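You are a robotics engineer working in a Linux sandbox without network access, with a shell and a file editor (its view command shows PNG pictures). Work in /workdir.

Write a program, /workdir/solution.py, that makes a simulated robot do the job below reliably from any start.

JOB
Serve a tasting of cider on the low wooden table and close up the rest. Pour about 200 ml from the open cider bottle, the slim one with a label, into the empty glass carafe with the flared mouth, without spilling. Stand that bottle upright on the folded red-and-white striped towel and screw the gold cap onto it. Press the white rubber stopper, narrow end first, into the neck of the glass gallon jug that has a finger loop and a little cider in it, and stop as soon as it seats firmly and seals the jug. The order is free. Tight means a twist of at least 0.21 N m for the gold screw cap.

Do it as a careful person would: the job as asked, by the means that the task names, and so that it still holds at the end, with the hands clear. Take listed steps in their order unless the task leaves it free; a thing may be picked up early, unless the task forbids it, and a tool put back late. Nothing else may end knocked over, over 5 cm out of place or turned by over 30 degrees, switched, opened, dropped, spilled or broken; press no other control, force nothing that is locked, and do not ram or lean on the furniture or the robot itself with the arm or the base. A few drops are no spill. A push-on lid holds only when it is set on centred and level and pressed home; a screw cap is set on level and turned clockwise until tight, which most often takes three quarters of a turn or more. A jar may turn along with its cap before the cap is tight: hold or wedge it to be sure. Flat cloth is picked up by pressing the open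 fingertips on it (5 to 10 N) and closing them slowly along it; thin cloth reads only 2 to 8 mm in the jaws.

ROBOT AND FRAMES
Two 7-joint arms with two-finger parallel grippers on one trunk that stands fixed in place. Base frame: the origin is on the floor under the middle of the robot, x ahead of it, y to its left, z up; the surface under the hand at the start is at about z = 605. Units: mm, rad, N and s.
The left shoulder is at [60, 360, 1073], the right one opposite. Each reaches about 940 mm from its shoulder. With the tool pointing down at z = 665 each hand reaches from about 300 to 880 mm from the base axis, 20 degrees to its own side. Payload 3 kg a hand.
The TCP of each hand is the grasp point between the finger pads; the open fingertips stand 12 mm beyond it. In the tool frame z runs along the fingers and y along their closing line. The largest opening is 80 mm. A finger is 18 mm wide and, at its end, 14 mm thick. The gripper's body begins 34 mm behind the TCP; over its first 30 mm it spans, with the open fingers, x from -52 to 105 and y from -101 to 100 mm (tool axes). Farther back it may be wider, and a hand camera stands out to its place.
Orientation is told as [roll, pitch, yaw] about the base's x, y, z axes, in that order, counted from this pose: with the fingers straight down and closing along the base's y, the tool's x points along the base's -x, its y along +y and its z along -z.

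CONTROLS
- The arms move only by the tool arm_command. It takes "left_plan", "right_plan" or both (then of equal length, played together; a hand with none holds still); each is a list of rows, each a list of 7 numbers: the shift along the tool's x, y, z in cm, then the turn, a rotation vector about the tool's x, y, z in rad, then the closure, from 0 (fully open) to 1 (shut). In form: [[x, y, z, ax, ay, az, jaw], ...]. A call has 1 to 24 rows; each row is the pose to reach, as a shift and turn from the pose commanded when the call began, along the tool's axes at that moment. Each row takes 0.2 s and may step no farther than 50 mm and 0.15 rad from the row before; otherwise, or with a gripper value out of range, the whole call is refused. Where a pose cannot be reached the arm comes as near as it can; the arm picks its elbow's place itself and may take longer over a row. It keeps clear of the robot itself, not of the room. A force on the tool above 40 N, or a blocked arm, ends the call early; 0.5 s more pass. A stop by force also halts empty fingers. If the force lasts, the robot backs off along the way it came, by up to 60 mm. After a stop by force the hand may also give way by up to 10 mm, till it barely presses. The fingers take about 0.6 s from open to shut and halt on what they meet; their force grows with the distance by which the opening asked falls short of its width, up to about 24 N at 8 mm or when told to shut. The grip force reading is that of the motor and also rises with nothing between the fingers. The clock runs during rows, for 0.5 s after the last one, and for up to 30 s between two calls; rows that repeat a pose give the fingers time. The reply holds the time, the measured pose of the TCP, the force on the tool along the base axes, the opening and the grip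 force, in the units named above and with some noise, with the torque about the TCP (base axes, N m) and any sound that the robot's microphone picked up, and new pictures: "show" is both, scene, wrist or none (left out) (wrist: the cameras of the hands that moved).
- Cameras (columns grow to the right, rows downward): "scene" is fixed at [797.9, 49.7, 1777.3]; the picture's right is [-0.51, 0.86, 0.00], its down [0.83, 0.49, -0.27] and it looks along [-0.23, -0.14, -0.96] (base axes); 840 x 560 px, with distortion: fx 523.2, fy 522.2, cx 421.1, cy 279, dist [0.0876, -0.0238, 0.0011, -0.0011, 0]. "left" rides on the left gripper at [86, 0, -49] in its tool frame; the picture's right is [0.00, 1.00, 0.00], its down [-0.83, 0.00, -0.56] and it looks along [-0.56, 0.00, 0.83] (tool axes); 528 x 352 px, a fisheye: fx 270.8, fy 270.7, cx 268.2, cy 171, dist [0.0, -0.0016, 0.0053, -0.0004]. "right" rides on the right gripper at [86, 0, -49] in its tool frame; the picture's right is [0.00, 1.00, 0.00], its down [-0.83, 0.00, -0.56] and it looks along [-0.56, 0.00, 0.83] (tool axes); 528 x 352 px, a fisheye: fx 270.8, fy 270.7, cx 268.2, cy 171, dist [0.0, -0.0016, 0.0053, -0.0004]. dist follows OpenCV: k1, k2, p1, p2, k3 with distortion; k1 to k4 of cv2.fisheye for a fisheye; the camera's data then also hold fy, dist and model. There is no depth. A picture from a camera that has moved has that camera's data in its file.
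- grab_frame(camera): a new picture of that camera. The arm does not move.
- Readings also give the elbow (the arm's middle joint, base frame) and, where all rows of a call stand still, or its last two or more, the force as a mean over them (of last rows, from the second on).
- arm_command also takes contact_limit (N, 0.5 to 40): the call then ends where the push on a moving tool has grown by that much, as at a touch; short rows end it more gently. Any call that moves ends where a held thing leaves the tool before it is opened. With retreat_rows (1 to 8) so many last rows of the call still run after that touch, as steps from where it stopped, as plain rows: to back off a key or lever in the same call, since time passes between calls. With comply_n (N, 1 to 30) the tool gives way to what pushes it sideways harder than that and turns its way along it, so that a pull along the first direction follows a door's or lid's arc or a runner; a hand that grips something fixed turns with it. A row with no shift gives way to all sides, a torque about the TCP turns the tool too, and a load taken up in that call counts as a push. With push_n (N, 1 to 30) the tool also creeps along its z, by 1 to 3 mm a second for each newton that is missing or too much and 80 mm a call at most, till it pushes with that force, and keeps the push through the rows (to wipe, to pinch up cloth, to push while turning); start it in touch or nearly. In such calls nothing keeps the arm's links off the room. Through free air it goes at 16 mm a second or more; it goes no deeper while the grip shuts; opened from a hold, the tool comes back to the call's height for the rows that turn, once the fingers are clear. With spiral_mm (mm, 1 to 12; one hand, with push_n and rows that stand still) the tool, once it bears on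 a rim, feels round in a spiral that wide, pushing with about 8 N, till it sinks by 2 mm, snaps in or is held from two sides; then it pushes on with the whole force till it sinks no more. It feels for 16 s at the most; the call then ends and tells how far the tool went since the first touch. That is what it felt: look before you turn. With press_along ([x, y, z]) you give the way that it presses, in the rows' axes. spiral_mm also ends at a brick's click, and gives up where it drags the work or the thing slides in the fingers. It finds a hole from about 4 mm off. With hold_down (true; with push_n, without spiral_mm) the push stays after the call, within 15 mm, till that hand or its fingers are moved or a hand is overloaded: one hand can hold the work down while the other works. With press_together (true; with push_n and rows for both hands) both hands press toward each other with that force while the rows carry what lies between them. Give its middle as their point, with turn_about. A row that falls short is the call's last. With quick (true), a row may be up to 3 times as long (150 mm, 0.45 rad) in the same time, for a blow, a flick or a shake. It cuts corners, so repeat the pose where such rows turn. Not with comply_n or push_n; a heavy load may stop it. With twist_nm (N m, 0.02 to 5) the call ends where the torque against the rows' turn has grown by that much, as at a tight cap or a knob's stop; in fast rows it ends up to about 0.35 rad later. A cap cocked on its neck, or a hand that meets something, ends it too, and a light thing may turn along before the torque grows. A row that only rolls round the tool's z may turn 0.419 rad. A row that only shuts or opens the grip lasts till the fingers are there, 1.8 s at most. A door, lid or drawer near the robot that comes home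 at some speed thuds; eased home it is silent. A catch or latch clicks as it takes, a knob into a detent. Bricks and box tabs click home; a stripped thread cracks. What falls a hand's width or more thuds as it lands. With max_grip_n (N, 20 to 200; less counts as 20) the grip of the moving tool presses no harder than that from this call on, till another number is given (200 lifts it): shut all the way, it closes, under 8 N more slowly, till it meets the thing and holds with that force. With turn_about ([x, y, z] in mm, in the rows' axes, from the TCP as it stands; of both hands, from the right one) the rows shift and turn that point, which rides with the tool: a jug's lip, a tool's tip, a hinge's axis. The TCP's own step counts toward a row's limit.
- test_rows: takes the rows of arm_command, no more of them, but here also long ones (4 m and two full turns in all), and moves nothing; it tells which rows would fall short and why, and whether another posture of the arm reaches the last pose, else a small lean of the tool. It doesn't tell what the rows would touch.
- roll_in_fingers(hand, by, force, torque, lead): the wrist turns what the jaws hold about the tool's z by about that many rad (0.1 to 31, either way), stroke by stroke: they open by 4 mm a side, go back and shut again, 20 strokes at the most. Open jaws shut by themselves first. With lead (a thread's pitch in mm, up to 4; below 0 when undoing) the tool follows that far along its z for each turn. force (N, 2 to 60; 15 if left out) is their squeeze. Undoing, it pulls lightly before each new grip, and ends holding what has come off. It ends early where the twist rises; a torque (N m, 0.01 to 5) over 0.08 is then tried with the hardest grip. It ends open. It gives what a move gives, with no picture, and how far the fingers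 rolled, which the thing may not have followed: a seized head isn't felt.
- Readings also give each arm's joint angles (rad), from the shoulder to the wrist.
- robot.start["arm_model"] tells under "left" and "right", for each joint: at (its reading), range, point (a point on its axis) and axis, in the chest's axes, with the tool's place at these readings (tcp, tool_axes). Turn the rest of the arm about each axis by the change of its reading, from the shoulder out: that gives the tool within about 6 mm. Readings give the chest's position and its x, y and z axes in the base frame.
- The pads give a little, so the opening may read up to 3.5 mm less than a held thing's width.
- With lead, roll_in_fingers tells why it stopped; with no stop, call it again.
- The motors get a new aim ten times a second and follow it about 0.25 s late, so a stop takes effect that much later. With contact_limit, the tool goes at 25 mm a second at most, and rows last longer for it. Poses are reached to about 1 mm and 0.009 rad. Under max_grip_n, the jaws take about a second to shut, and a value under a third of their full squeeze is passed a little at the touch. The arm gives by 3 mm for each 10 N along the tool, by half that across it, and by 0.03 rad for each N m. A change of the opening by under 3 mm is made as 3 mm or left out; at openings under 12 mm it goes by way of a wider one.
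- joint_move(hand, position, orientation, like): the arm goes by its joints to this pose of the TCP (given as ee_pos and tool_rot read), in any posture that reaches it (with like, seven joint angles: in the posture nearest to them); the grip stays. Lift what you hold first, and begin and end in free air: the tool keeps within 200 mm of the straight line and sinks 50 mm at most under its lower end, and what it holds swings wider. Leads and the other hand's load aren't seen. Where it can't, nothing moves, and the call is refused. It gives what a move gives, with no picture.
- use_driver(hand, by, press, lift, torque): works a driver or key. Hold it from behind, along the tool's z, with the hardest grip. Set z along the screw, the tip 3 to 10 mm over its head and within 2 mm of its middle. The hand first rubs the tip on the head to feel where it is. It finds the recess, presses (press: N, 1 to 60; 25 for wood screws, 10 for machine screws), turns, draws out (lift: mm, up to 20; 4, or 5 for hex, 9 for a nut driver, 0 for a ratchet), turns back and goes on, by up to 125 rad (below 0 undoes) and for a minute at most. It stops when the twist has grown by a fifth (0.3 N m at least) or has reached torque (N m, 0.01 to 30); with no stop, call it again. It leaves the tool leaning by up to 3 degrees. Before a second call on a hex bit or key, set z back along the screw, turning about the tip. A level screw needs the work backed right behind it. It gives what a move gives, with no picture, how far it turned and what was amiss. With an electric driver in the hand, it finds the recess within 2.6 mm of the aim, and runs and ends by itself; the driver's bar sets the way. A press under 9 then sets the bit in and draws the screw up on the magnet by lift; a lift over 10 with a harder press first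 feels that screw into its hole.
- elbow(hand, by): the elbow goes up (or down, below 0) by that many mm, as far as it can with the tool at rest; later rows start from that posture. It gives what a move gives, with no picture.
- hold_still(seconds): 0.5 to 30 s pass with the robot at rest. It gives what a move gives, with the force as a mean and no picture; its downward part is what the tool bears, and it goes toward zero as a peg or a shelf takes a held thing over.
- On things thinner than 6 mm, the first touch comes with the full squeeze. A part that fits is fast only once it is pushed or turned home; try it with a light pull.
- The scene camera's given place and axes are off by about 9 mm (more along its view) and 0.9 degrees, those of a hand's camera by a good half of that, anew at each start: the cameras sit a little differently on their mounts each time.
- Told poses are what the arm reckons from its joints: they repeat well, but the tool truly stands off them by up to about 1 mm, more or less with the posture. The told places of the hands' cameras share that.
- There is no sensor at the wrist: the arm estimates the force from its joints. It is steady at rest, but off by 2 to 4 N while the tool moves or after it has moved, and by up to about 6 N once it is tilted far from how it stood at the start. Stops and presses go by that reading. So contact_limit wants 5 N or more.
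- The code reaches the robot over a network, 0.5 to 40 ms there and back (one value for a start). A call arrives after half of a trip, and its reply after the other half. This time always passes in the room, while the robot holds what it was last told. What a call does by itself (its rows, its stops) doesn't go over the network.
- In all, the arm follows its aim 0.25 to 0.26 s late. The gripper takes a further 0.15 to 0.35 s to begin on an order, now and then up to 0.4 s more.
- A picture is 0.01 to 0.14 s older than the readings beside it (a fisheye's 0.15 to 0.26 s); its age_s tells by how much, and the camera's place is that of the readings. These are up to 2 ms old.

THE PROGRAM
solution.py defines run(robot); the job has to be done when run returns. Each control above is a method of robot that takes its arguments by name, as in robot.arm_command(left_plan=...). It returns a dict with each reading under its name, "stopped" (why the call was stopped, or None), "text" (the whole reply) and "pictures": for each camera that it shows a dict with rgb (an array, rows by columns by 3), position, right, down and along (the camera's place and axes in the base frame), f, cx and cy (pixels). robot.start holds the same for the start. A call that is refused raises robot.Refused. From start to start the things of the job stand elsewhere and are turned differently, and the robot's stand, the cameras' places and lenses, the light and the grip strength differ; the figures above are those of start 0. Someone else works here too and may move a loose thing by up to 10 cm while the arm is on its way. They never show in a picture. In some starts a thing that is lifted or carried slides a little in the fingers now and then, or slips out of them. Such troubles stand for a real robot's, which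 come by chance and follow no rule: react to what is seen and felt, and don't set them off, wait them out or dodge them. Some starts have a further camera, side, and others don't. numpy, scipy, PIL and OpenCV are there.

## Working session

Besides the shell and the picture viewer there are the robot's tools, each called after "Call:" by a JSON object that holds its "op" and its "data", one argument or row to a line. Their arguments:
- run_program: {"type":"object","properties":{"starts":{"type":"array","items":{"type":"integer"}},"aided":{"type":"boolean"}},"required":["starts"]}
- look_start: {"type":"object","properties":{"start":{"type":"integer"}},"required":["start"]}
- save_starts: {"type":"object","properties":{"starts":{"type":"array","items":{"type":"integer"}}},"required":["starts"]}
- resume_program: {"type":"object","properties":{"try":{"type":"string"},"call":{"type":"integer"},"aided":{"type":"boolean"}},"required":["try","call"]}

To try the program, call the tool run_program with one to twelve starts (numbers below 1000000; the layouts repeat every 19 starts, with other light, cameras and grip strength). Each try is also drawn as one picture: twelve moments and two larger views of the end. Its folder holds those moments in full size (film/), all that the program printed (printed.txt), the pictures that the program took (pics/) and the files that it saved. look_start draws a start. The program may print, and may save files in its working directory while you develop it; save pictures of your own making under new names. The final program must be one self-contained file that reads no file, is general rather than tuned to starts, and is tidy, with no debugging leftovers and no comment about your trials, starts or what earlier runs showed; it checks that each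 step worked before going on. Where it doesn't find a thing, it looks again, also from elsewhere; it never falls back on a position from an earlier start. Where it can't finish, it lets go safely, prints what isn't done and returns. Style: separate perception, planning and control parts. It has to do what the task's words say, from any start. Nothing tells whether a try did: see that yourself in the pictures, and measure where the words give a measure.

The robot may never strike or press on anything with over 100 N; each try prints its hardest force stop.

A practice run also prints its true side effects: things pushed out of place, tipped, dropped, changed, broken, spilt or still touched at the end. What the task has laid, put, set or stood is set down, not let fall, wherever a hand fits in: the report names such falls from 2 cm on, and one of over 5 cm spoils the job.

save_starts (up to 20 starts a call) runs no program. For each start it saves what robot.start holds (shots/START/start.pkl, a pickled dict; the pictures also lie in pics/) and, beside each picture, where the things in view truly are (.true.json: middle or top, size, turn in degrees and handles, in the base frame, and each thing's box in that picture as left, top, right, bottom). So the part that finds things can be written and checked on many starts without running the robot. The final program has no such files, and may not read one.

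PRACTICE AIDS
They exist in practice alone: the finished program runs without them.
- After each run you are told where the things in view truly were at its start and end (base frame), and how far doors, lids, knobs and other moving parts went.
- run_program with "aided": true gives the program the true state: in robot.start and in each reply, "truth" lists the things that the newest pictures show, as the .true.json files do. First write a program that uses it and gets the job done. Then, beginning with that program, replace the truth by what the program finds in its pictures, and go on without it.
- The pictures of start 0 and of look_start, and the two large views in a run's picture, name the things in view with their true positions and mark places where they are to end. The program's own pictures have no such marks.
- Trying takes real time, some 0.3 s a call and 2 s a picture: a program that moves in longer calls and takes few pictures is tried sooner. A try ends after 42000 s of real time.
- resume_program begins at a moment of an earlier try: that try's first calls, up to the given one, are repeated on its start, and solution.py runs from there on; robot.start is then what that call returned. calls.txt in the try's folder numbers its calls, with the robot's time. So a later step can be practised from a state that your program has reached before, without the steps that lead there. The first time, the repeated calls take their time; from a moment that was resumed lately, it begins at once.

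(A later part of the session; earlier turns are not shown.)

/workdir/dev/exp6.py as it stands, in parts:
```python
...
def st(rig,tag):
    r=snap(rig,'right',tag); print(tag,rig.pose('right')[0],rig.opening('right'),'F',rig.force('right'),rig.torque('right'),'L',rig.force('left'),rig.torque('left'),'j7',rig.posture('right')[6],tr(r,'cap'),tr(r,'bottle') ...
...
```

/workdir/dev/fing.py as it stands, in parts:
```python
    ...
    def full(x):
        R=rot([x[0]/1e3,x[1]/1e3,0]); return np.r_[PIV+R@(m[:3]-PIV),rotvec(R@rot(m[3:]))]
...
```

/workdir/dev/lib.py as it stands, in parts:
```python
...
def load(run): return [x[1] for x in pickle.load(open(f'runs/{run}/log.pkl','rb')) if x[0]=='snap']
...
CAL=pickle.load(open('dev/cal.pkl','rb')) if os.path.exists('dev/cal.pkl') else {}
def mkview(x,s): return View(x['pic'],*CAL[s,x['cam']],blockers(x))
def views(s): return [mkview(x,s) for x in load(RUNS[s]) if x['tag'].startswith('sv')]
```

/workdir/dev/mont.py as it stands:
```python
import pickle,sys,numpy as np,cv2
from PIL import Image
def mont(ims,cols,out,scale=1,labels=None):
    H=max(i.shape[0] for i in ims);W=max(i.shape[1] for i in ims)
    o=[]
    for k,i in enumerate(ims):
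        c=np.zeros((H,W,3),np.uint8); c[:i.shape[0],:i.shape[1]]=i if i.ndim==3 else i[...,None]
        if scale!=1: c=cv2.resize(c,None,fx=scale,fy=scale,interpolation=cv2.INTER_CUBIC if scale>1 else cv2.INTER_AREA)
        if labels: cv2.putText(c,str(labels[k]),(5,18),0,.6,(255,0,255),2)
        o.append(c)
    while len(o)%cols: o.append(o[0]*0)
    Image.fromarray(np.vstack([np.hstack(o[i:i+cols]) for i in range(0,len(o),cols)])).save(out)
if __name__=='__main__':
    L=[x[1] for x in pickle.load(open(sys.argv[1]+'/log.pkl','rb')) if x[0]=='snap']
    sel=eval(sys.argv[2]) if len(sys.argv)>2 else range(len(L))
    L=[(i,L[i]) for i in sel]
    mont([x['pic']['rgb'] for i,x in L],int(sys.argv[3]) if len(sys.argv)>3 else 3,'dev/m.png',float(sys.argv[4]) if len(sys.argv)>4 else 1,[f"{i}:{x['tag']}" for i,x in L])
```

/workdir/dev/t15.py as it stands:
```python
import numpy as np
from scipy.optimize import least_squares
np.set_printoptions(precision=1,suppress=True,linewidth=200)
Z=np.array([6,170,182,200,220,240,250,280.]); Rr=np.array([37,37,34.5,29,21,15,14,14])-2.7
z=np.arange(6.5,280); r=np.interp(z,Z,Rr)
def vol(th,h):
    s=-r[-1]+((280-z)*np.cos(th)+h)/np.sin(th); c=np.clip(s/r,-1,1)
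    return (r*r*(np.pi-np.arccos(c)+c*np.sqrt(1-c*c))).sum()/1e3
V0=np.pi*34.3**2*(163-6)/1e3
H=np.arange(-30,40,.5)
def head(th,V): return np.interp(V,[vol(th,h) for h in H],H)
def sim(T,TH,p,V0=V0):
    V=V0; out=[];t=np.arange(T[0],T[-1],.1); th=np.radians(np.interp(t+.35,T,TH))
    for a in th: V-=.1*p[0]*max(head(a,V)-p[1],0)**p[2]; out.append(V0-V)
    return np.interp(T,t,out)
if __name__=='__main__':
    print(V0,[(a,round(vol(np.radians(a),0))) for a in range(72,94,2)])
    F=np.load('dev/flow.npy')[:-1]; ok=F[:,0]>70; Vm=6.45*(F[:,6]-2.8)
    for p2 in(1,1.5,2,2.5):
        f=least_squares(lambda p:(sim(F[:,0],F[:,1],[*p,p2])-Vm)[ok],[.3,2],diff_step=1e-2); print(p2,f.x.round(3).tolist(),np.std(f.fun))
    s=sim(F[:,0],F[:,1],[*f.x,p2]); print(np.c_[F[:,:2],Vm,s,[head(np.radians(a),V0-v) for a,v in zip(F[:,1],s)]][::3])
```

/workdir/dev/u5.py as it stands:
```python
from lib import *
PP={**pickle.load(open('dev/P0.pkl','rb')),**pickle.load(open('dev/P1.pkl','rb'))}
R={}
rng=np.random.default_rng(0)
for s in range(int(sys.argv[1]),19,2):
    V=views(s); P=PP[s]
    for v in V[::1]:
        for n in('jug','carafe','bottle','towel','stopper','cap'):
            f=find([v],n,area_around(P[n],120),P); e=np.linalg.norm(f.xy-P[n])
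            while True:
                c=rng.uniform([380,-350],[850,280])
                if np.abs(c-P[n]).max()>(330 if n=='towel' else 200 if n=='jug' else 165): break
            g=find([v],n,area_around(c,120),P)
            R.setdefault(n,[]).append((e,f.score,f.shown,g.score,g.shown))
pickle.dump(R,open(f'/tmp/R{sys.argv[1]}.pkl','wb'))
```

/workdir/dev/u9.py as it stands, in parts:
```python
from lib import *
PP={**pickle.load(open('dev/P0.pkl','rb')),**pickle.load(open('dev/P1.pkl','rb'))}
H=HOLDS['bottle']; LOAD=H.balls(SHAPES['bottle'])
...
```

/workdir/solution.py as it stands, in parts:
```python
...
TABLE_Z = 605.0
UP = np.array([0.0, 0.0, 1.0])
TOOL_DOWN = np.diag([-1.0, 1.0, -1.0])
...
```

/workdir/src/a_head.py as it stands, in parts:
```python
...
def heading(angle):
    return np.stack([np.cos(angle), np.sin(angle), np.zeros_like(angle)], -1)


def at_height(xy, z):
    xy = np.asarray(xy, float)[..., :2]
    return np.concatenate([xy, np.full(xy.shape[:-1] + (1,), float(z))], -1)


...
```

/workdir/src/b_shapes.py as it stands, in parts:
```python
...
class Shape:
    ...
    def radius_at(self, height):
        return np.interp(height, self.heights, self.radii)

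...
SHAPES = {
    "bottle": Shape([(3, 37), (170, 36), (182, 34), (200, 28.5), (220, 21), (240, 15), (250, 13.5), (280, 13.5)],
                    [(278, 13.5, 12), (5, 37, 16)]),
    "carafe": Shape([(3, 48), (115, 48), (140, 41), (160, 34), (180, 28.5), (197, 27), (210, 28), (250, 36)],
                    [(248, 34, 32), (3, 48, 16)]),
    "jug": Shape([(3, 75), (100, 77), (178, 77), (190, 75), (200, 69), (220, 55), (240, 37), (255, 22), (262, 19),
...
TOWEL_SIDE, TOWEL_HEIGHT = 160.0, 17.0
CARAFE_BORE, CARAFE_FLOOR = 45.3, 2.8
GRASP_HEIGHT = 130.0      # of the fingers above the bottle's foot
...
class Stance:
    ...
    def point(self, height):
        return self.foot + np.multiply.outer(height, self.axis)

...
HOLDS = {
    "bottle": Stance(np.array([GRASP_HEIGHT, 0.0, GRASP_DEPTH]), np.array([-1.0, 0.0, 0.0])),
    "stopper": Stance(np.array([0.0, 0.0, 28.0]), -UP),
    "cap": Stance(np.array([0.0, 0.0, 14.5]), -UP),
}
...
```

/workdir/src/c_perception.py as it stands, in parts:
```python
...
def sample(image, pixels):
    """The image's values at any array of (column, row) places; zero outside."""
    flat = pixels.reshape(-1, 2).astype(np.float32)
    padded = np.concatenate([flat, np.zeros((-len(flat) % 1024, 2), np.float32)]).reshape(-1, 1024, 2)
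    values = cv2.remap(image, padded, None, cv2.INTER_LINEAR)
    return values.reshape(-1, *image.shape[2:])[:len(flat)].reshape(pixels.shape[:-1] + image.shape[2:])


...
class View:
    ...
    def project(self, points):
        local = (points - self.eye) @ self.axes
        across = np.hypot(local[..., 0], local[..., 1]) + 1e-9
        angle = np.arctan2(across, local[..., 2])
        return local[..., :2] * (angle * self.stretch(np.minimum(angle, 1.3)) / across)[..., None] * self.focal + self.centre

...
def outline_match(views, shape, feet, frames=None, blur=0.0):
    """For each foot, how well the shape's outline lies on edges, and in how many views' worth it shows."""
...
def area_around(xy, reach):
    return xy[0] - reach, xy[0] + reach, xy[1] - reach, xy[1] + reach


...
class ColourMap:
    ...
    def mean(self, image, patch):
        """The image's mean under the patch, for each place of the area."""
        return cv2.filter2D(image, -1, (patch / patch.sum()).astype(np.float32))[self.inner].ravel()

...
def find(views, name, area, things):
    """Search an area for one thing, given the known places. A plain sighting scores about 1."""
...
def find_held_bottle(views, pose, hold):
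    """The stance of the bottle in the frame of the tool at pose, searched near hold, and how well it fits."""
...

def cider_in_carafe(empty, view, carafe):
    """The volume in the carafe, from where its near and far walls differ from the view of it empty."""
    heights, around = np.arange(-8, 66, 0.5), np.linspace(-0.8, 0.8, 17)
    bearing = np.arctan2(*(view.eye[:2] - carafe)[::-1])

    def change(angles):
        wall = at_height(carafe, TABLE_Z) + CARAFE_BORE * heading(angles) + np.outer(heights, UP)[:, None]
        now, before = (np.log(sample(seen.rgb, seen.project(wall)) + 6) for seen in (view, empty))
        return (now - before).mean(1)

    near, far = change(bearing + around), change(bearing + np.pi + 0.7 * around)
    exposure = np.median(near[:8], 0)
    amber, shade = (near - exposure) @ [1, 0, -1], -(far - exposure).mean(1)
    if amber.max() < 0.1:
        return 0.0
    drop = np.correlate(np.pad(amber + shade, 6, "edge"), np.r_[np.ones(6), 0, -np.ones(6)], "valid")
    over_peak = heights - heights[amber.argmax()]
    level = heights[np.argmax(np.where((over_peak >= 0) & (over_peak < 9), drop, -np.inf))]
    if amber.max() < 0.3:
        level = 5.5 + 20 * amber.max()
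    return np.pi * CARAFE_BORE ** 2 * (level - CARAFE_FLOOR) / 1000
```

```bash
cd /workdir && export OMP_NUM_THREADS=1 OPENBLAS_NUM_THREADS=1 && (python3 dev/u5.py 0 > /tmp/u5_0.txt 2>&1 & python3 dev/u5.py 1 > /tmp/u5_1.txt 2>&1; wait); cat /tmp/u5_0.txt /tmp/u5_1.txt; cat > dev/u5b.py <<'EOF'
import pickle,numpy as np
np.set_printoptions(precision=2,suppress=True,linewidth=200)
R0,R1=[pickle.load(open(f'/tmp/R{i}.pkl','rb')) for i in(0,1)]
for n in R0:
    a=np.array(R0[n]+R1[n]); vis=a[:,2]>0.6
    print(n,len(a),'vis',vis.sum(),'wrong(>12)',((a[:,0]>12)&vis).sum(),'wrong&found',((a[:,0]>12)&(a[:,1]>.6)).sum(),'score pct',np.percentile(a[vis&(a[:,0]<=12),1],[1,5,25,50]),'err pct',np.percentile(a[vis&(a[:,0]<=12),0],[50,90,100]),'false',np.percentile(a[:,3],[50,90,99,100]))
EOF
python3 dev/u5b.py
```

```text
jug 190 vis 155 wrong(>12) 3 wrong&found 7 score pct [0.86 0.92 1.02 1.08] err pct [ 2.57  5.25 11.82] false [0.35 0.52 0.76 0.89]
carafe 190 vis 190 wrong(>12) 0 wrong&found 0 score pct [0.66 0.81 0.97 1.06] err pct [1.03 2.14 5.3 ] false [0.39 0.56 0.73 0.74]
bottle 190 vis 169 wrong(>12) 12 wrong&found 17 score pct [0.71 0.84 0.93 1.05] err pct [ 1.68  5.4  10.76] false [0.51 0.77 1.03 1.08]
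towel 190 vis 170 wrong(>12) 1 wrong&found 0 score pct [0.01 0.23 0.84 1.12] err pct [ 4.    5.66 11.31] false [-0.  0.  0.  0.]
stopper 190 vis 184 wrong(>12) 5 wrong&found 4 score pct [0.72 0.8  0.96 1.  ] err pct [ 5.    9.01 11.18] false [0.05 0.27 0.51 0.63]
cap 190 vis 183 wrong(>12) 0 wrong&found 0 score pct [0.16 0.39 0.93 0.96] err pct [2.5  2.5  7.07] false [0.   0.05 0.33 0.34]
```

```bash
cd /workdir && python3 dev/u6.py; cat dev/t13.py | head -30
```

```text
007_start16 g1 [430.1, -129.9, 631.7] [-0.22  0.   29.22] [ 0.75  0.   -3.27] 1.7 0.7 0.29
007_start16 g2 [430.4, -130.3, 631.3] [-0.27  0.   29.23] [ 0.27  0.   -3.27] 1.0 0.67 0.29
007_start16 lift [430.0, -131.1, 1000.1] [ 0.77  0.   28.24] [-0.53  0.   -4.23] -2.3 0.65 0.27
007_start16 j1 [655.8, -215.4, 1000.1] [ 0.87  0.   28.24] [-0.53  0.   -4.23] -2.5 0.73 0.26
007_start16 j2 [655.1, -216.3, 950.4] [ 0.61  0.   28.24] [-0.8   0.   -4.23] -2.5 0.73 0.27
007_start16 touch [654.7, -216.2, 936.1] [ 1.2   0.   28.22] [-0.53  0.   -4.23] -3.1 0.73 0.27
009_start16 jv [656.0, -215.5, 999.3] [ 1.03  0.   30.22] [-0.27  0.   -2.25] -2.3 0.49 0.28
009_start16 jv [655.7, -215.1, 999.1] [-0.49  0.   30.99] [ 0.48  0.   -1.5 ] 1.7 0.45 0.26
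009_start16 jv [656.3, -214.9, 1000.9] [ 0.45  0.   30.74] [-1.28  0.   -1.72] -3.1 0.68 0.27
009_start16 tr [656.0, -214.7, 926.9] [ 0.61  0.   30.49] [-0.8   0.   -1.98] -2.5 0.69 0.26
009_start16 tr [656.0, -215.1, 925.2] [ 0.82  0.   30.22] [-0.48  0.   -2.25] -2.3 0.7 0.25
015_start16 grip [450.0, 29.9, 618.7] [-0.4   0.   15.49] [-1.02  0.    0.  ] -2.3 0.75 0.24
015_start16 lift [450.0, 28.8, 959.9] [-1.08  0.   15.5 ] [-1.28  0.    0.  ] -0.8 0.69 0.27
015_start16 m1.5 [570.3, 140.2, 939.9] [-0.12  0.   15.01] [-0.53  0.   -0.48] -1.5 0.73 0.25
015_start16 m0 [570.0, 139.9, 940.0] [-0.32  0.   15.02] [-0.27  0.   -0.48] 0.2 0.79 0.25
015_start16 m-1.5 [569.5, 139.6, 939.2] [-1.64  0.   15.97] [-0.97  0.    0.48] 2.5 0.75 0.25
jug [656, -215.0] [ 655.17 -216.16] [Sighting(xy=array([ 654.64, -217.14]), score=np.float64(0.3187761041964084), shown=np.float64(1.0)), Sighting(xy=array([ 656.14, -216.89]), score=np.float64(0.2079674506267808), shown=np.float64(1.0)), Sighting(xy=array([ 656.43, -216.11]), score=np.float64(0.47744977657007887), shown=np.float64(1.0))]
bottle [571, 139.3] [571.08 139.75] [Sighting(xy=array([571.68, 138.19]), score=np.float64(0.40997368127517575), shown=np.float64(1.0)), Sighting(xy=array([567.57, 138.69]), score=np.float64(0.42379088004352855), shown=np.float64(1.0)), Sighting(xy=array([571.68, 138.44]), score=np.float64(0.472763253057894), shown=np.float64(1.0))]
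import pickle,sys,numpy as np,cv2
sys.path.insert(0,'dev')
from mont import mont
from cam import View,sample
L=[x[1] for x in pickle.load(open('runs/012_start16/log.pkl','rb')) if x[0]=='snap']
L0=[x[1] for x in pickle.load(open('runs/010_start16/log.pkl','rb')) if x[0]=='snap']
M=pickle.load(open('dev/fing.pkl','rb'))[1]
def unwrap(v,C,r,z0,z1,k=8):
    az=np.arctan2(*(v.p[:2]-C)[::-1]); u=np.arange(-55,55,1/k); z=np.arange(z1,z0,-1/k)
    a=az+np.arcsin(np.clip(u/r,-1,1)); ex=u-np.clip(u,-r,r)
    X=np.stack(np.broadcast_arrays(C[0]+r*np.cos(a)[None]-np.sin(az)*ex,C[1]+r*np.sin(a)[None]+np.cos(az)*ex,605+z[:,None]),-1)
    im=sample(v.rgb,v.project(X))
    return im
def ticks(im,z0,z1,k=8):
    im=im.copy()
    for z in range(z0//5*5+5,z1,5):
        y=int((z1-z)*k); cv2.line(im,(0,y),(25,y),(0,0,255),1); cv2.putText(im,str(z),(28,y+4),0,.4,(0,0,255)); cv2.line(im,(im.shape[1]//2-4,y),(im.shape[1]//2+4,y),(0,0,255),1)
    for u in(-48,-45,45,48,-37,-34,34,37): cv2.line(im,(int((u+55)*k),0),(int((u+55)*k),15),(0,0,255),1)
    return im
if __name__=='__main__':
    C=np.array([566,-33.])
    a=unwrap(View(L0[5]['pic'],M[16,'right']),C,46,-15,70); b=unwrap(View(L[39]['pic'],M[16,'right']),C,46,-15,70)
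    d=np.clip(128+200*np.log((b+4.)/(a+4.)),0,255).astype(np.uint8)
    B=np.array([445,-12.])
    e=unwrap(View(L0[30]['pic'],M[16,'right']),B,35,50,230,4);f=unwrap(View(L[39]['pic'],M[16,'right']),B,35,50,230,4)
    mont([ticks(a,-15,70),ticks(b,-15,70),ticks(d,-15,70),np.hstack([ticks(e,-10,170,4),ticks(f,-10,170,4)])],2,'dev/m.png')
```

```bash
cd /workdir && cat > dev/v1.py <<'EOF'
from lib import *
L0=load('010_start16'); L=load('012_start16')
def pose(x,h='left'): st=x['state']; return np.array(st[h+'_ee_pos']),Rotation.from_euler('xyz',st[h+'_tool_rot']).as_matrix()@TOOL_DOWN
for i,x in enumerate(L0):
    p=pose(x); s=''
    if x['state']['left_grip_width']<76:
        t=time.time(); st,sc=find_held_bottle([mkview(x,16)],p,HOLDS['bottle']); s=f"{st.point(130)} {np.degrees(st.axis[2]):.1f} {sc:.2f} {time.time()-t:.2f}"
    v=mkview(x,16); f=find([v],'carafe',area_around([566,-33],12),{})
    print(i,x['tag'],x['cam'],p[0],np.degrees(np.arccos(-p[1][2,0])).round(1),s,'| carafe',f.xy,round(f.score,2),round(f.shown,2))
C=np.array([566,-33.]); e=mkview(L0[12],16)
for x in L0[20:30]+L:
    if x['cam']!='right': continue
    t=time.time(); v=mkview(x,16); print(x['tag'],x['state']['clock'],np.degrees(np.arccos(-pose(x)[1][2,0])).round(1),round(cider_in_carafe(e,v,C)),round(time.time()-t,3))
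EOF
python3 dev/v1.py
```

```text
0 hov left [595.  300.6 935.2] 0.1  | carafe [547.5  -17.75] 0.32 0.37
1 pre left [595.4 301.7 735.1] 0.0  | carafe [558.   -47.75] 0.09 0.79
2 at left [575.1 245.4 734.6] 0.0  | carafe [571.25 -18.25] -0.0 0.78
3 grip left [575.  245.2 734.8] 0.0 [9.  0.  6.5] -0.9 1.21 0.07 | carafe [570.75 -20.5 ] 0.03 0.78
4 lift left [575.  245.2 795.1] 0.0 [8.  0.  6.5] -0.9 1.15 0.05 | carafe [560.5 -46.5] 0.16 0.66
5 empty right [432.7  -3.7 816.7] 54.6 [4.  0.  1.5] 0.9 1.07 0.06 | carafe [563.75 -37.  ] 0.81 1.0Traceback (most recent call last):
  File "/workdir/dev/v1.py", line 7, in <module>
    t=time.time(); st,sc=find_held_bottle([mkview(x,16)],p,HOLDS['bottle']); s=f"{st.point(130)} {np.degrees(st.axis[2]):.1f} {sc:.2f} {time.time()-t:.2f}"
                                           ~~~~~~^^^^^^
  File "/workdir/dev/lib.py", line 21, in mkview
    def mkview(x,s): return View(x['pic'],*CAL[s,x['cam']],blockers(x))
                                           ~~~^^^^^^^^^^^^
KeyError: (16, 'scene')
```

```bash
cd /workdir && sed -i 's/    p=pose(x); s=.*/    p=pose(x); s=""\n    if x["cam"]=="scene": continue/' dev/v1.py && python3 dev/v1.py
```

```text
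0 hov left [595.  300.6 935.2] 0.1  | carafe [547.5  -17.75] 0.32 0.37
1 pre left [595.4 301.7 735.1] 0.0  | carafe [558.   -47.75] 0.09 0.79
2 at left [575.1 245.4 734.6] 0.0  | carafe [571.25 -18.25] -0.0 0.78
3 grip left [575.  245.2 734.8] 0.0 [9.  0.  6.5] -0.9 1.21 0.06 | carafe [570.75 -20.5 ] 0.03 0.78
4 lift left [575.  245.2 795.1] 0.0 [8.  0.  6.5] -0.9 1.15 0.06 | carafe [560.5 -46.5] 0.16 0.66
5 empty right [432.7  -3.7 816.7] 54.6 [4.  0.  1.5] 0.9 1.07 0.06 | carafe [563.75 -37.  ] 0.81 1.0
7 l left [432.7  -3.7 816.7] 54.6 [9.  0.  6.5] -0.9 1.06 0.06 | carafe [572.75 -41.75] 0.55 0.26
8 p62 right [425.7  -2.5 828. ] 62.2 [1.  0.  5.5] -0.0 1.07 0.06 | carafe [563.75 -36.75] 0.78 1.0
9 p66 right [421.   -1.9 835.4] 66.1 [-4.   0.   2.5] -1.1 1.03 0.06 | carafe [564.5  -36.25] 0.81 1.0
10 p68 right [419.4  -1.2 839.1] 68.0 [-3.   0.   2.5] -1.1 1.01 0.06 | carafe [563.75 -37.25] 0.82 1.0
11 p70 right [418.7  -2.2 842.6] 69.9 [2.  0.  3.5] -0.0 0.99 0.06 | carafe [563.75 -37.5 ] 0.81 1.0
12 p72 right [416.7  -1.2 846.3] 71.8 [-6.   0.   5.5] 1.4 0.94 0.06 | carafe [564.   -36.75] 0.82 1.0
13 p73 right [416.4  -1.  848.7] 73.1 [-6.   0.   6.5] 0.9 0.91 0.06 | carafe [564. -37.] 0.82 1.0
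14 p74 right [415.7  -0.8 850.2] 74.1 [-6.   0.   5.5] 2.9 0.91 0.06 | carafe [564. -37.] 0.82 1.0
15 p75 right [415.7  -0.6 852.5] 75.1 [-3.   0.   2.5] 1.7 0.89 0.06 | carafe [563.5 -37.5] 0.82 1.0
16 p76 right [413.9  -1.3 854. ] 76.0 [3.  0.  3.5] 1.7 0.86 0.06 | carafe [564.   -36.75] 0.83 1.0
17 p77 right [415.3   0.3 856.7] 76.9 [4.  0.  4.5] 2.6 0.89 0.06 | carafe [563.75 -37.25] 0.84 1.0
18 p78 right [414.2  -1.1 858.2] 78.4 [0.  0.  5.5] -1.4 0.78 0.06 | carafe [563.75 -37.  ] 0.84 1.0
19 p78 right [414.2  -1.  858.7] 77.9 [6.  0.  4.5] 3.1 0.89 0.06 | carafe [564.  -36.5] 0.85 1.0
20 p78 right [413.7  -0.3 858.1] 77.9 [5.  0.  5.5] 2.6 0.90 0.06 | carafe [563.75 -37.25] 0.83 1.0
21 p78 right [413.5  -0.1 858.7] 77.9 [5.  0.  5.5] 3.1 0.87 0.06 | carafe [564.   -36.75] 0.82 1.0
22 p78 right [414.8  -1.3 858. ] 78.0 [6.  0.  5.5] 3.1 0.86 0.06 | carafe [564.   -36.75] 0.84 1.0
23 p78 right [413.8  -0.2 858.6] 78.0 [5.  0.  5.5] 2.6 0.86 0.06 | carafe [564. -37.] 0.85 1.0
24 p79 right [413.8  -1.1 859.9] 79.0 [4.  0.  5.5] 2.0 0.89 0.06 | carafe [564. -37.] 0.83 1.0
25 p80 right [413.9   0.1 862.8] 80.1 [-11.    0.    5.5] -0.0 0.79 0.06 | carafe [564.   -36.75] 0.84 1.0
26 p80 right [413.4  -1.5 862.1] 79.6 [3.  0.  5.5] 1.4 0.91 0.05 | carafe [564. -37.] 0.83 1.0
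27 p80 right [412.7   0.1 862.5] 80.1 [-8.   0.   3.5] 1.1 0.83 0.06 | carafe [564. -37.] 0.85 1.0
28 p80 right [414.   -0.1 861.9] 80.2 [3.  0.  5.5] 1.7 0.81 0.06 | carafe [564.   -36.75] 0.85 1.0
29 p80 right [414.2  -1.3 863.1] 80.2 [4.  0.  5.5] 2.0 0.90 0.06 | carafe [564.   -36.75] 0.85 1.0
30 done right [447.   -6.5 795.1] 0.0 [-13.    0.    4.5] 6.0 1.17 0.06 | carafe [563.75 -37.5 ] 0.85 1.0
p78 53.1 77.9 0 0.003
p78 53.9 77.9 0 0.002
p78 54.6 78.0 0 0.002
p78 55.3 78.0 0 0.002
p79 56.0 79.0 0 0.002
p80 56.7 80.1 0 0.002
p80 57.5 79.6 0 0.002
p80 58.2 80.1 0 0.002
p80 58.9 80.2 0 0.002
p80 59.6 80.2 0 0.002
p81 60.3 80.8 0 0.001
p81 61.0 80.8 0 0.001
p82 62.0 82.0 0 0.001
p82 62.7 82.1 0 0.001
p82 63.4 82.1 0 0.002
p83 64.1 82.8 0 0.001
p83 64.8 83.3 0 0.001
p83 65.6 82.9 0 0.001
p83 66.3 83.0 0 0.002
p84 67.0 84.1 35 0.002
p84 67.7 84.1 0 0.002
p84 68.5 83.8 38 0.002
p84 69.2 83.8 46 0.002
p84 69.9 83.9 44 0.002
p84 70.6 84.0 79 0.002
p85 71.3 85.1 53 0.002
p85 72.1 85.1 79 0.002
p85 72.8 85.3 98 0.002
p85 73.5 84.6 101 0.002
p85 74.2 85.2 98 0.002
p85 74.9 84.9 117 0.002
p85 75.7 85.0 98 0.002
p85 76.4 85.0 114 0.002
p86 77.1 86.2 111 0.002
p86 77.8 85.9 114 0.004
p86 78.5 86.0 121 0.002
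p86 79.2 86.1 127 0.002
p86 80.0 85.8 124 0.002
p86 80.7 85.9 130 0.002
p86 81.4 86.1 137 0.002
p86 82.2 86.2 146 0.002
p87 82.9 86.9 159 0.002
p87 83.7 87.0 153 0.002
p87 84.4 87.0 166 0.002
p87 85.1 87.2 169 0.002
p87 85.8 86.9 159 0.002
p87 86.5 87.0 172 0.002
p87 87.3 86.8 182 0.002
p87 88.0 87.0 172 0.002
done 97.4 0.5 188 0.002
```

```bash
cd /workdir && cat > dev/v2.py <<'EOF'
from lib import *
L0=load('010_start16'); L=load('012_start16')
e=mkview(L0[12],16); print(e.eye,CAL[16,'right'], pickle.load(open('dev/fing.pkl','rb'))[1][16,'right'])
def unwrap(v,C,r,z0,z1,k=6):
    az=np.arctan2(*(v.eye[:2]-C)[::-1]); u=np.arange(-55,55,1/k); z=np.arange(z1,z0,-1/k)
    a=az+np.arcsin(np.clip(u/r,-1,1)); ex=u-np.clip(u,-r,r)
    X=np.stack(np.broadcast_arrays(C[0]+r*np.cos(a)[None]-np.sin(az)*ex,C[1]+r*np.sin(a)[None]+np.cos(az)*ex,605+z[:,None]),-1)
    im=np.clip(sample(v.rgb,v.project(X)),0,255).astype(np.uint8)
    for zz in range(0,z1,10):
        y=int((z1-zz)*k); cv2.line(im,(0,y),(25,y),(0,0,255),1); cv2.putText(im,str(zz),(28,y+4),0,.4,(0,0,255)); cv2.line(im,(im.shape[1]//2-4,y),(im.shape[1]//2+4,y),(0,0,255),1)
    return im
C=np.array([566,-33.])
ims=[unwrap(mkview(x,16),C,45.3,-15,60) for x in [L0[12],L[10],L[14],L[20],L[38],L[39]]]
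mont(ims,3,'dev/m.png')
cv2.imwrite('dev/m2.png',cv2.resize(L[20]['pic']['rgb'][...,::-1],None,fx=2,fy=2))
EOF
python3 dev/v2.py
```

```text
[ 405.08 -313.26  766.17] (array([-0.27,  1.57, 11.56,  0.01,  0.  , -0.01]), array([0.18, 0.24], dtype=float32)) [-4.68 -2.4   5.55  0.01  0.01  0.  ]
```

View /workdir/dev/m.png

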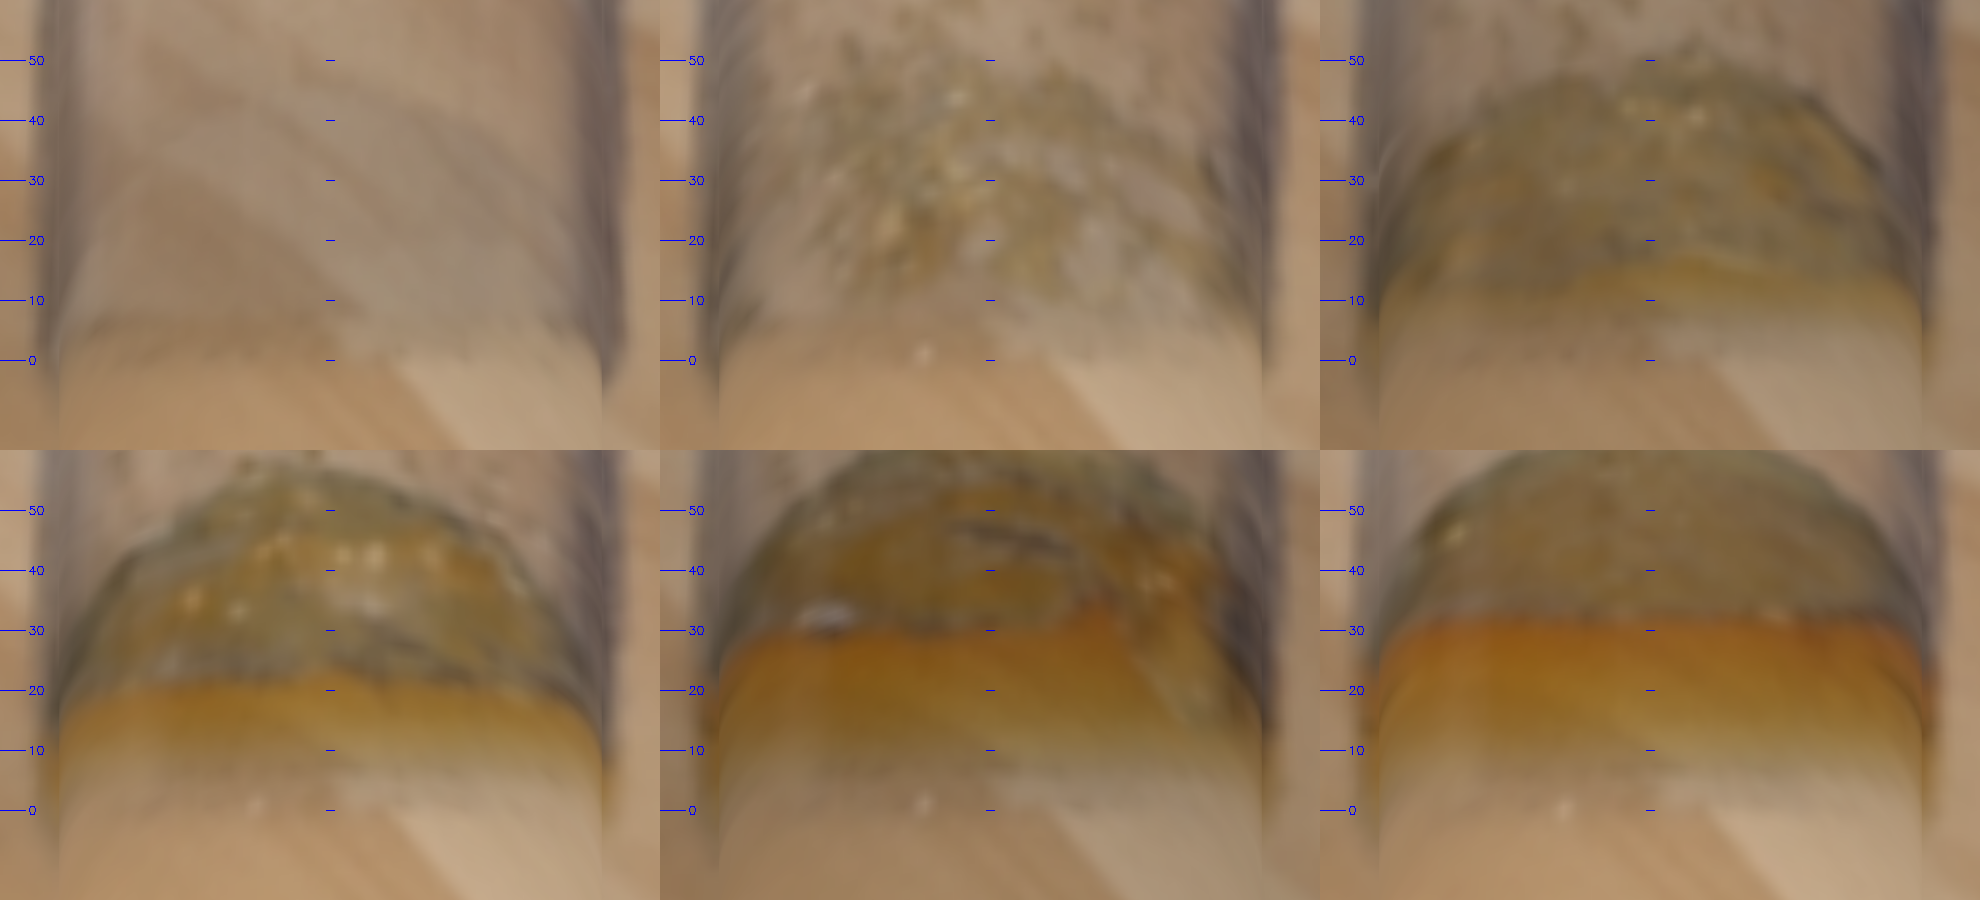

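View /workdir/dev/m2.png

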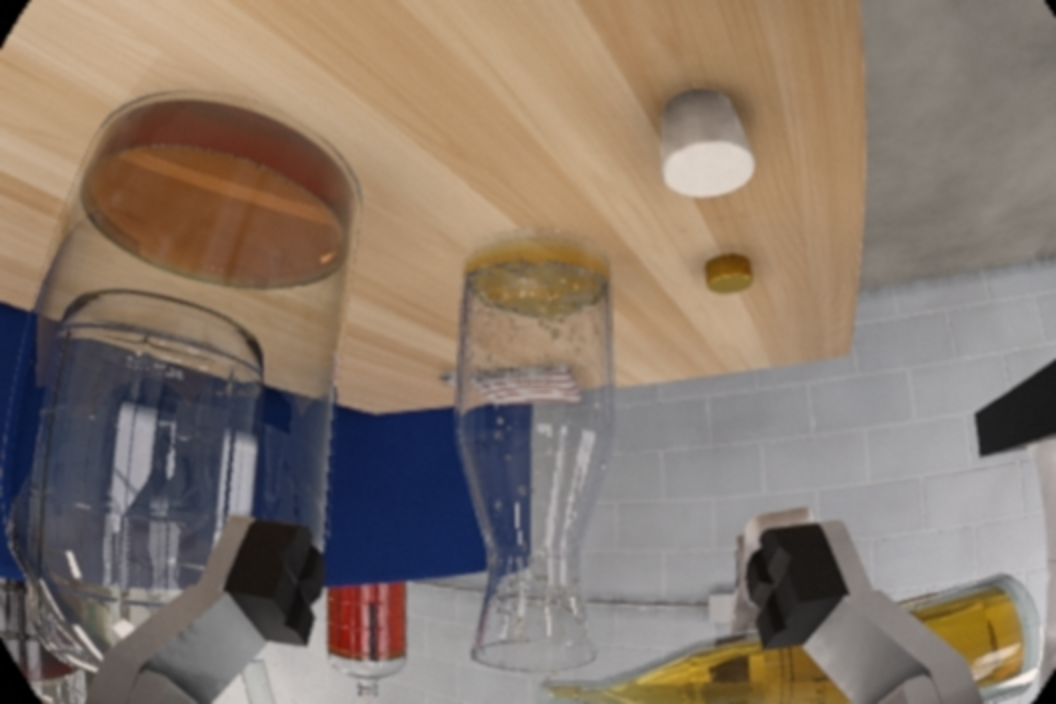

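```bash
cd /workdir && cat > dev/v3.py <<'EOF'
from lib import *
L0=load('010_start16'); L=load('012_start16')
e=mkview(L0[12],16); C=np.array([566,-33.])
def prof(empty,view,carafe):
    heights, around = np.arange(-8, 66, 0.5), np.linspace(-0.8, 0.8, 17)
    bearing = np.arctan2(*(view.eye[:2] - carafe)[::-1])
    def change(angles):
        wall = at_height(carafe, TABLE_Z) + CARAFE_BORE * heading(angles) + np.outer(heights, UP)[:, None]
        now, before = (np.log(sample(seen.rgb, seen.project(wall)) + 6) for seen in (view, empty))
        return (now - before)
    near, far = change(bearing + around), change(bearing + np.pi + 0.7 * around)
    ex=np.median(near[:12],(0,1)); return heights,near-ex,far-ex
def plot(curves,title,xs,lo=-.3,hi=2.2):
    im=np.full((260,380,3),255,np.uint8); f=lambda x,y:np.c_[(x+8)*5,250-(y-lo)/(hi-lo)*240].astype(np.int32)
    for x in range(0,66,10): cv2.polylines(im,[f(np.array([x,x]),np.array([lo,hi]))],False,(220,220,220))
    for y in(0,1,2): cv2.polylines(im,[f(np.array([-8,66]),np.array([y,y]))],False,(220,220,220))
    for c,col in zip(curves,[(255,0,0),(0,150,0),(0,0,255),(0,0,0)]): cv2.polylines(im,[f(xs,c)],False,col,1,cv2.LINE_AA)
    cv2.putText(im,title,(5,15),0,.5,(0,0,0)); return im
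if __name__=='__main__':
    ims=[]
    for i in list(range(7,22))+[24,27,30,33,36,37,38,39]:
        h,n,f=prof(e,mkview(L[i],16),C); a=n@[1,0,-1.]
        ims.append(plot([a.mean(1),np.median(a,1),-f.mean((1,2))],f"{i} {L[i]['state']['clock']}",h))
    mont(ims,5,'dev/m.png')
EOF
python3 dev/v3.py
```

```text
(no output)
```

View /workdir/dev/m.png

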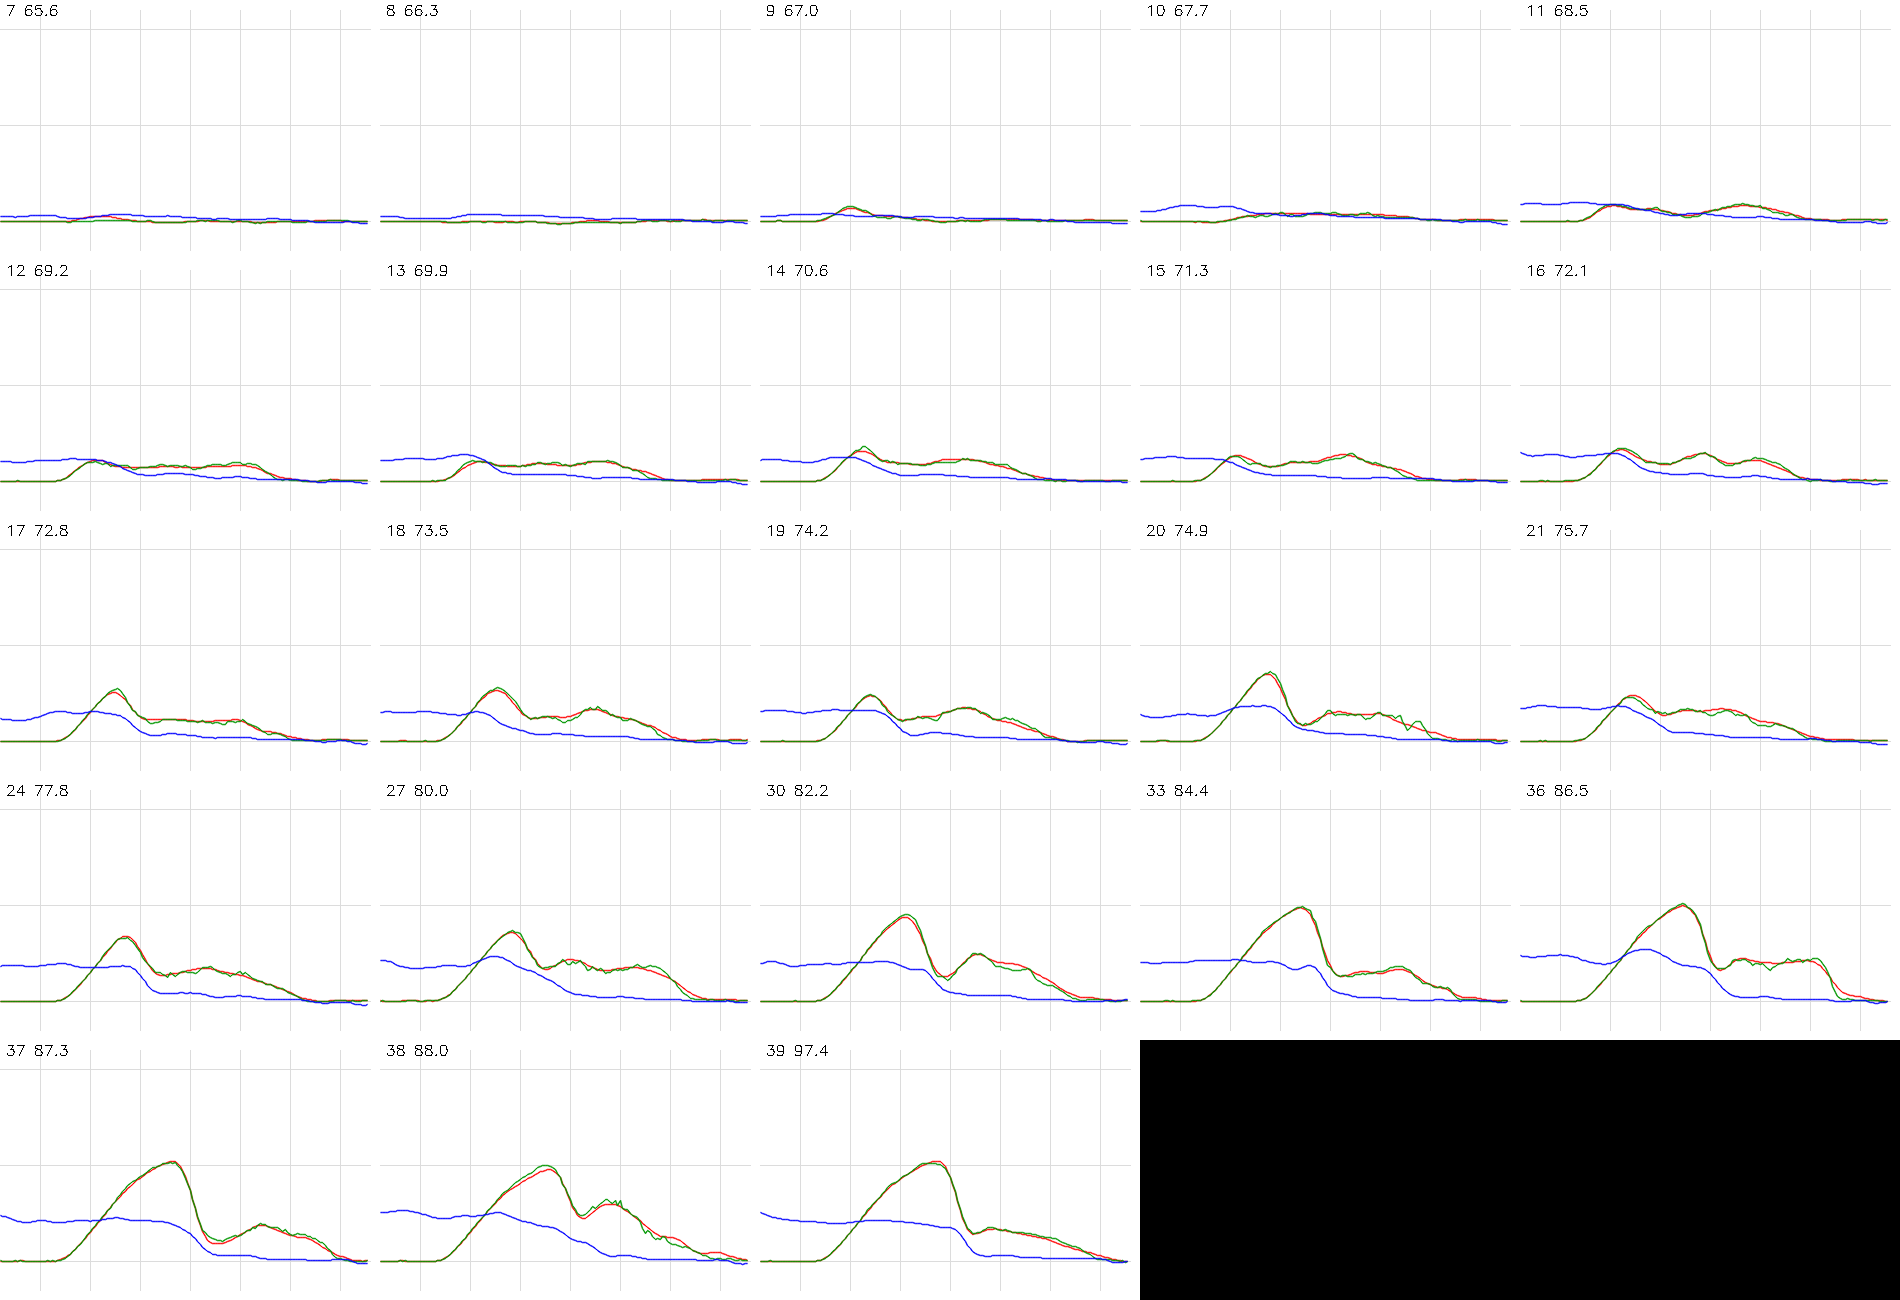

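```bash
cd /workdir && python3 - <<'EOF'
import re
s=open('src/c_perception.py').read()
i=s.index('def cider_in_carafe')
s=s[:i]+'''def cider_in_carafe(empty, view, carafe):
    """The volume in the carafe, from where its near and far walls differ from the view of it empty.

    Seen from a little above, the amber of the near wall deepens steadily from the floor up to the surface.
    """
    heights, around = np.arange(-8, 60, 0.5), np.linspace(-0.8, 0.8, 17)
    bearing = np.arctan2(*(view.eye[:2] - carafe)[::-1])

    def change(angles):
        wall = at_height(carafe, TABLE_Z) + CARAFE_BORE * heading(angles) + np.outer(heights, UP)[:, None]
        now, before = (np.log(sample(seen.rgb, seen.project(wall)) + 6) for seen in (view, empty))
        return (now - before).mean(1)

    def steepest_drop(profile, low, high):
        drop = np.correlate(np.pad(profile, 6, "edge"), np.r_[np.ones(6), 0, -np.ones(6)], "valid")
        return heights[np.argmax(np.where((heights >= low) & (heights <= high), drop, -np.inf))]

    near, far = change(bearing + around), change(bearing + np.pi + 0.7 * around)
    exposure = np.median(near[:10], 0)
    amber, shade = (near - exposure) @ [1, 0, -1], -(far - exposure).mean(1)
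    peak = np.argmax(amber - 0.008 * np.maximum(heights - CARAFE_FLOOR, 0))
    rising = (heights < heights[peak]) & (amber > 0.06) & (amber < 0.3)
    if amber[peak] < 0.3 or rising.sum() < 3:
        return 200 * float(np.clip(amber[heights < 25].max() - 0.03, 0, 0.3))
    floor = np.clip(np.polyfit(amber[rising], heights[rising], 1)[1], CARAFE_FLOOR - 5, CARAFE_FLOOR + 5)
    level = steepest_drop(amber, heights[peak], heights[peak] + 14)
    level = 0.6 * level + 0.4 * steepest_drop(shade, level - 6, level + 6)
    return np.pi * CARAFE_BORE ** 2 * (level - floor - 0.5) / 1000
'''
open('src/c_perception.py','w').write(s)
s=open('src/b_shapes.py').read().replace('CARAFE_BORE, CARAFE_FLOOR = 45.3, 2.8','CARAFE_BORE, CARAFE_FLOOR = 45.3, 6.0'); open('src/b_shapes.py','w').write(s)
EOF
cat > dev/v4.py <<'EOF'
from lib import *
L0=load('010_start16'); L=load('012_start16')
e=mkview(L0[12],16); V=[mkview(x,16) for x in L]
for C in ([566,-33.],[564,-37.],[569,-30.],[569,-36]):
    print(C,np.array([round(cider_in_carafe(e,v,np.array(C))) for v in V]))
F=np.load('dev/flow.npy'); print((6.45*(F[4:,6]-2.8)).round().astype(int))
EOF
python3 dev/v4.py
```

```text
[566, -33.0] [  0   0   0   0   0   0   0   5   0  21  11  26  38  35  65  48  63  83  78  82 102  85  95 106  98 105 112 122 112 118 132 143 136 148 154 150 159 165 155 172]
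[564, -37.0] [  0   0   0   0   0   0   0   5   0  20  11  26  38  35  60  48  61  80  74  77  99  80  92 101  96 100 109 117 110 115 129 138 133 145 149 145 154 162 165 168]
[569, -30.0] [  0   0   0   0   0   0   0   5   0  21  12  26  38  36  70  47  64  87  81  84 105  87  98 107 102 107 115 122 116 122 136 149 140 152 159 152 163 169 171 176]
[569, -36] [  0   0   0   0   0   0   0   5   0  19  14  25  35  37  74  44  68  83  81  83 102  85  95 104 100 107 109 119 115 119 136 151 139 151 156 150 160 166 166 172]
[382 382 382 382 382  21 101  95 382  40 375  95  50  53  53  46  59  79  72  75  98  79  92  85  95  95 108 101 108 114 124 127 130 143 150 140 150 159 153 166]
```

```bash
cd /workdir && python3 dev/t15.py | head -8; cat > dev/v5.py <<'EOF'
from lib import *
PP={**pickle.load(open('dev/P0.pkl','rb')),**pickle.load(open('dev/P1.pkl','rb'))}
ims=[]
for s in range(19):
    V=views(s); B=PP[s]['bottle']
    sc=[(outline_match([v],SHAPES['bottle'],at_height(B,605)[None])[1][0]>.95)*np.linalg.norm(v.eye[:2]-B)/(v.eye[2]-760) for v in V]
    v=V[int(np.argmax(sc))]; k=2
    az=np.arctan2(*(v.eye[:2]-B)[::-1]); u=np.arange(-45,45,1/k); z=np.arange(290,60,-1/k); r=np.minimum(SHAPES['bottle'].radius_at(z),34)[:,None]
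    a=az+np.arcsin(np.clip(u/r,-1,1)); ex=u-np.clip(u,-r,r)
    X=np.stack(np.broadcast_arrays(B[0]+r*np.cos(a)-np.sin(az)*ex,B[1]+r*np.sin(a)+np.cos(az)*ex,605+z[:,None]),-1)
    im=np.clip(sample(v.rgb,v.project(X)),0,255).astype(np.uint8)
    for zz in range(80,290,20):
        y=int((290-zz)*k); cv2.line(im,(85,y),(95,y),(0,0,255),1); cv2.putText(im,str(zz),(0,y+4),0,.35,(0,0,255))
    ims.append(im)
mont(ims,10,'dev/m.png')
EOF
python3 dev/v5.py
```

```text
580.2802175404313 [(72, 721), (74, 705), (76, 682), (78, 651), (80, 605), (82, 539), (84, 460), (86, 377), (88, 292), (90, 210), (92, 134)]
1 [0.522, -4.986] 6.577893649001248
1.5 [0.097, -9.145] 6.571198999290344
2 [0.015, -13.433] 6.568078523595259
2.5 [0.002, -17.768] 6.566282913837468
[[ 57.5  79.6 162.5   0.2  -3.1]
 [ 59.6  80.2 185.1   4.6  -2. ]
 [ 62.   82.  381.8  11.7   2.3]
```

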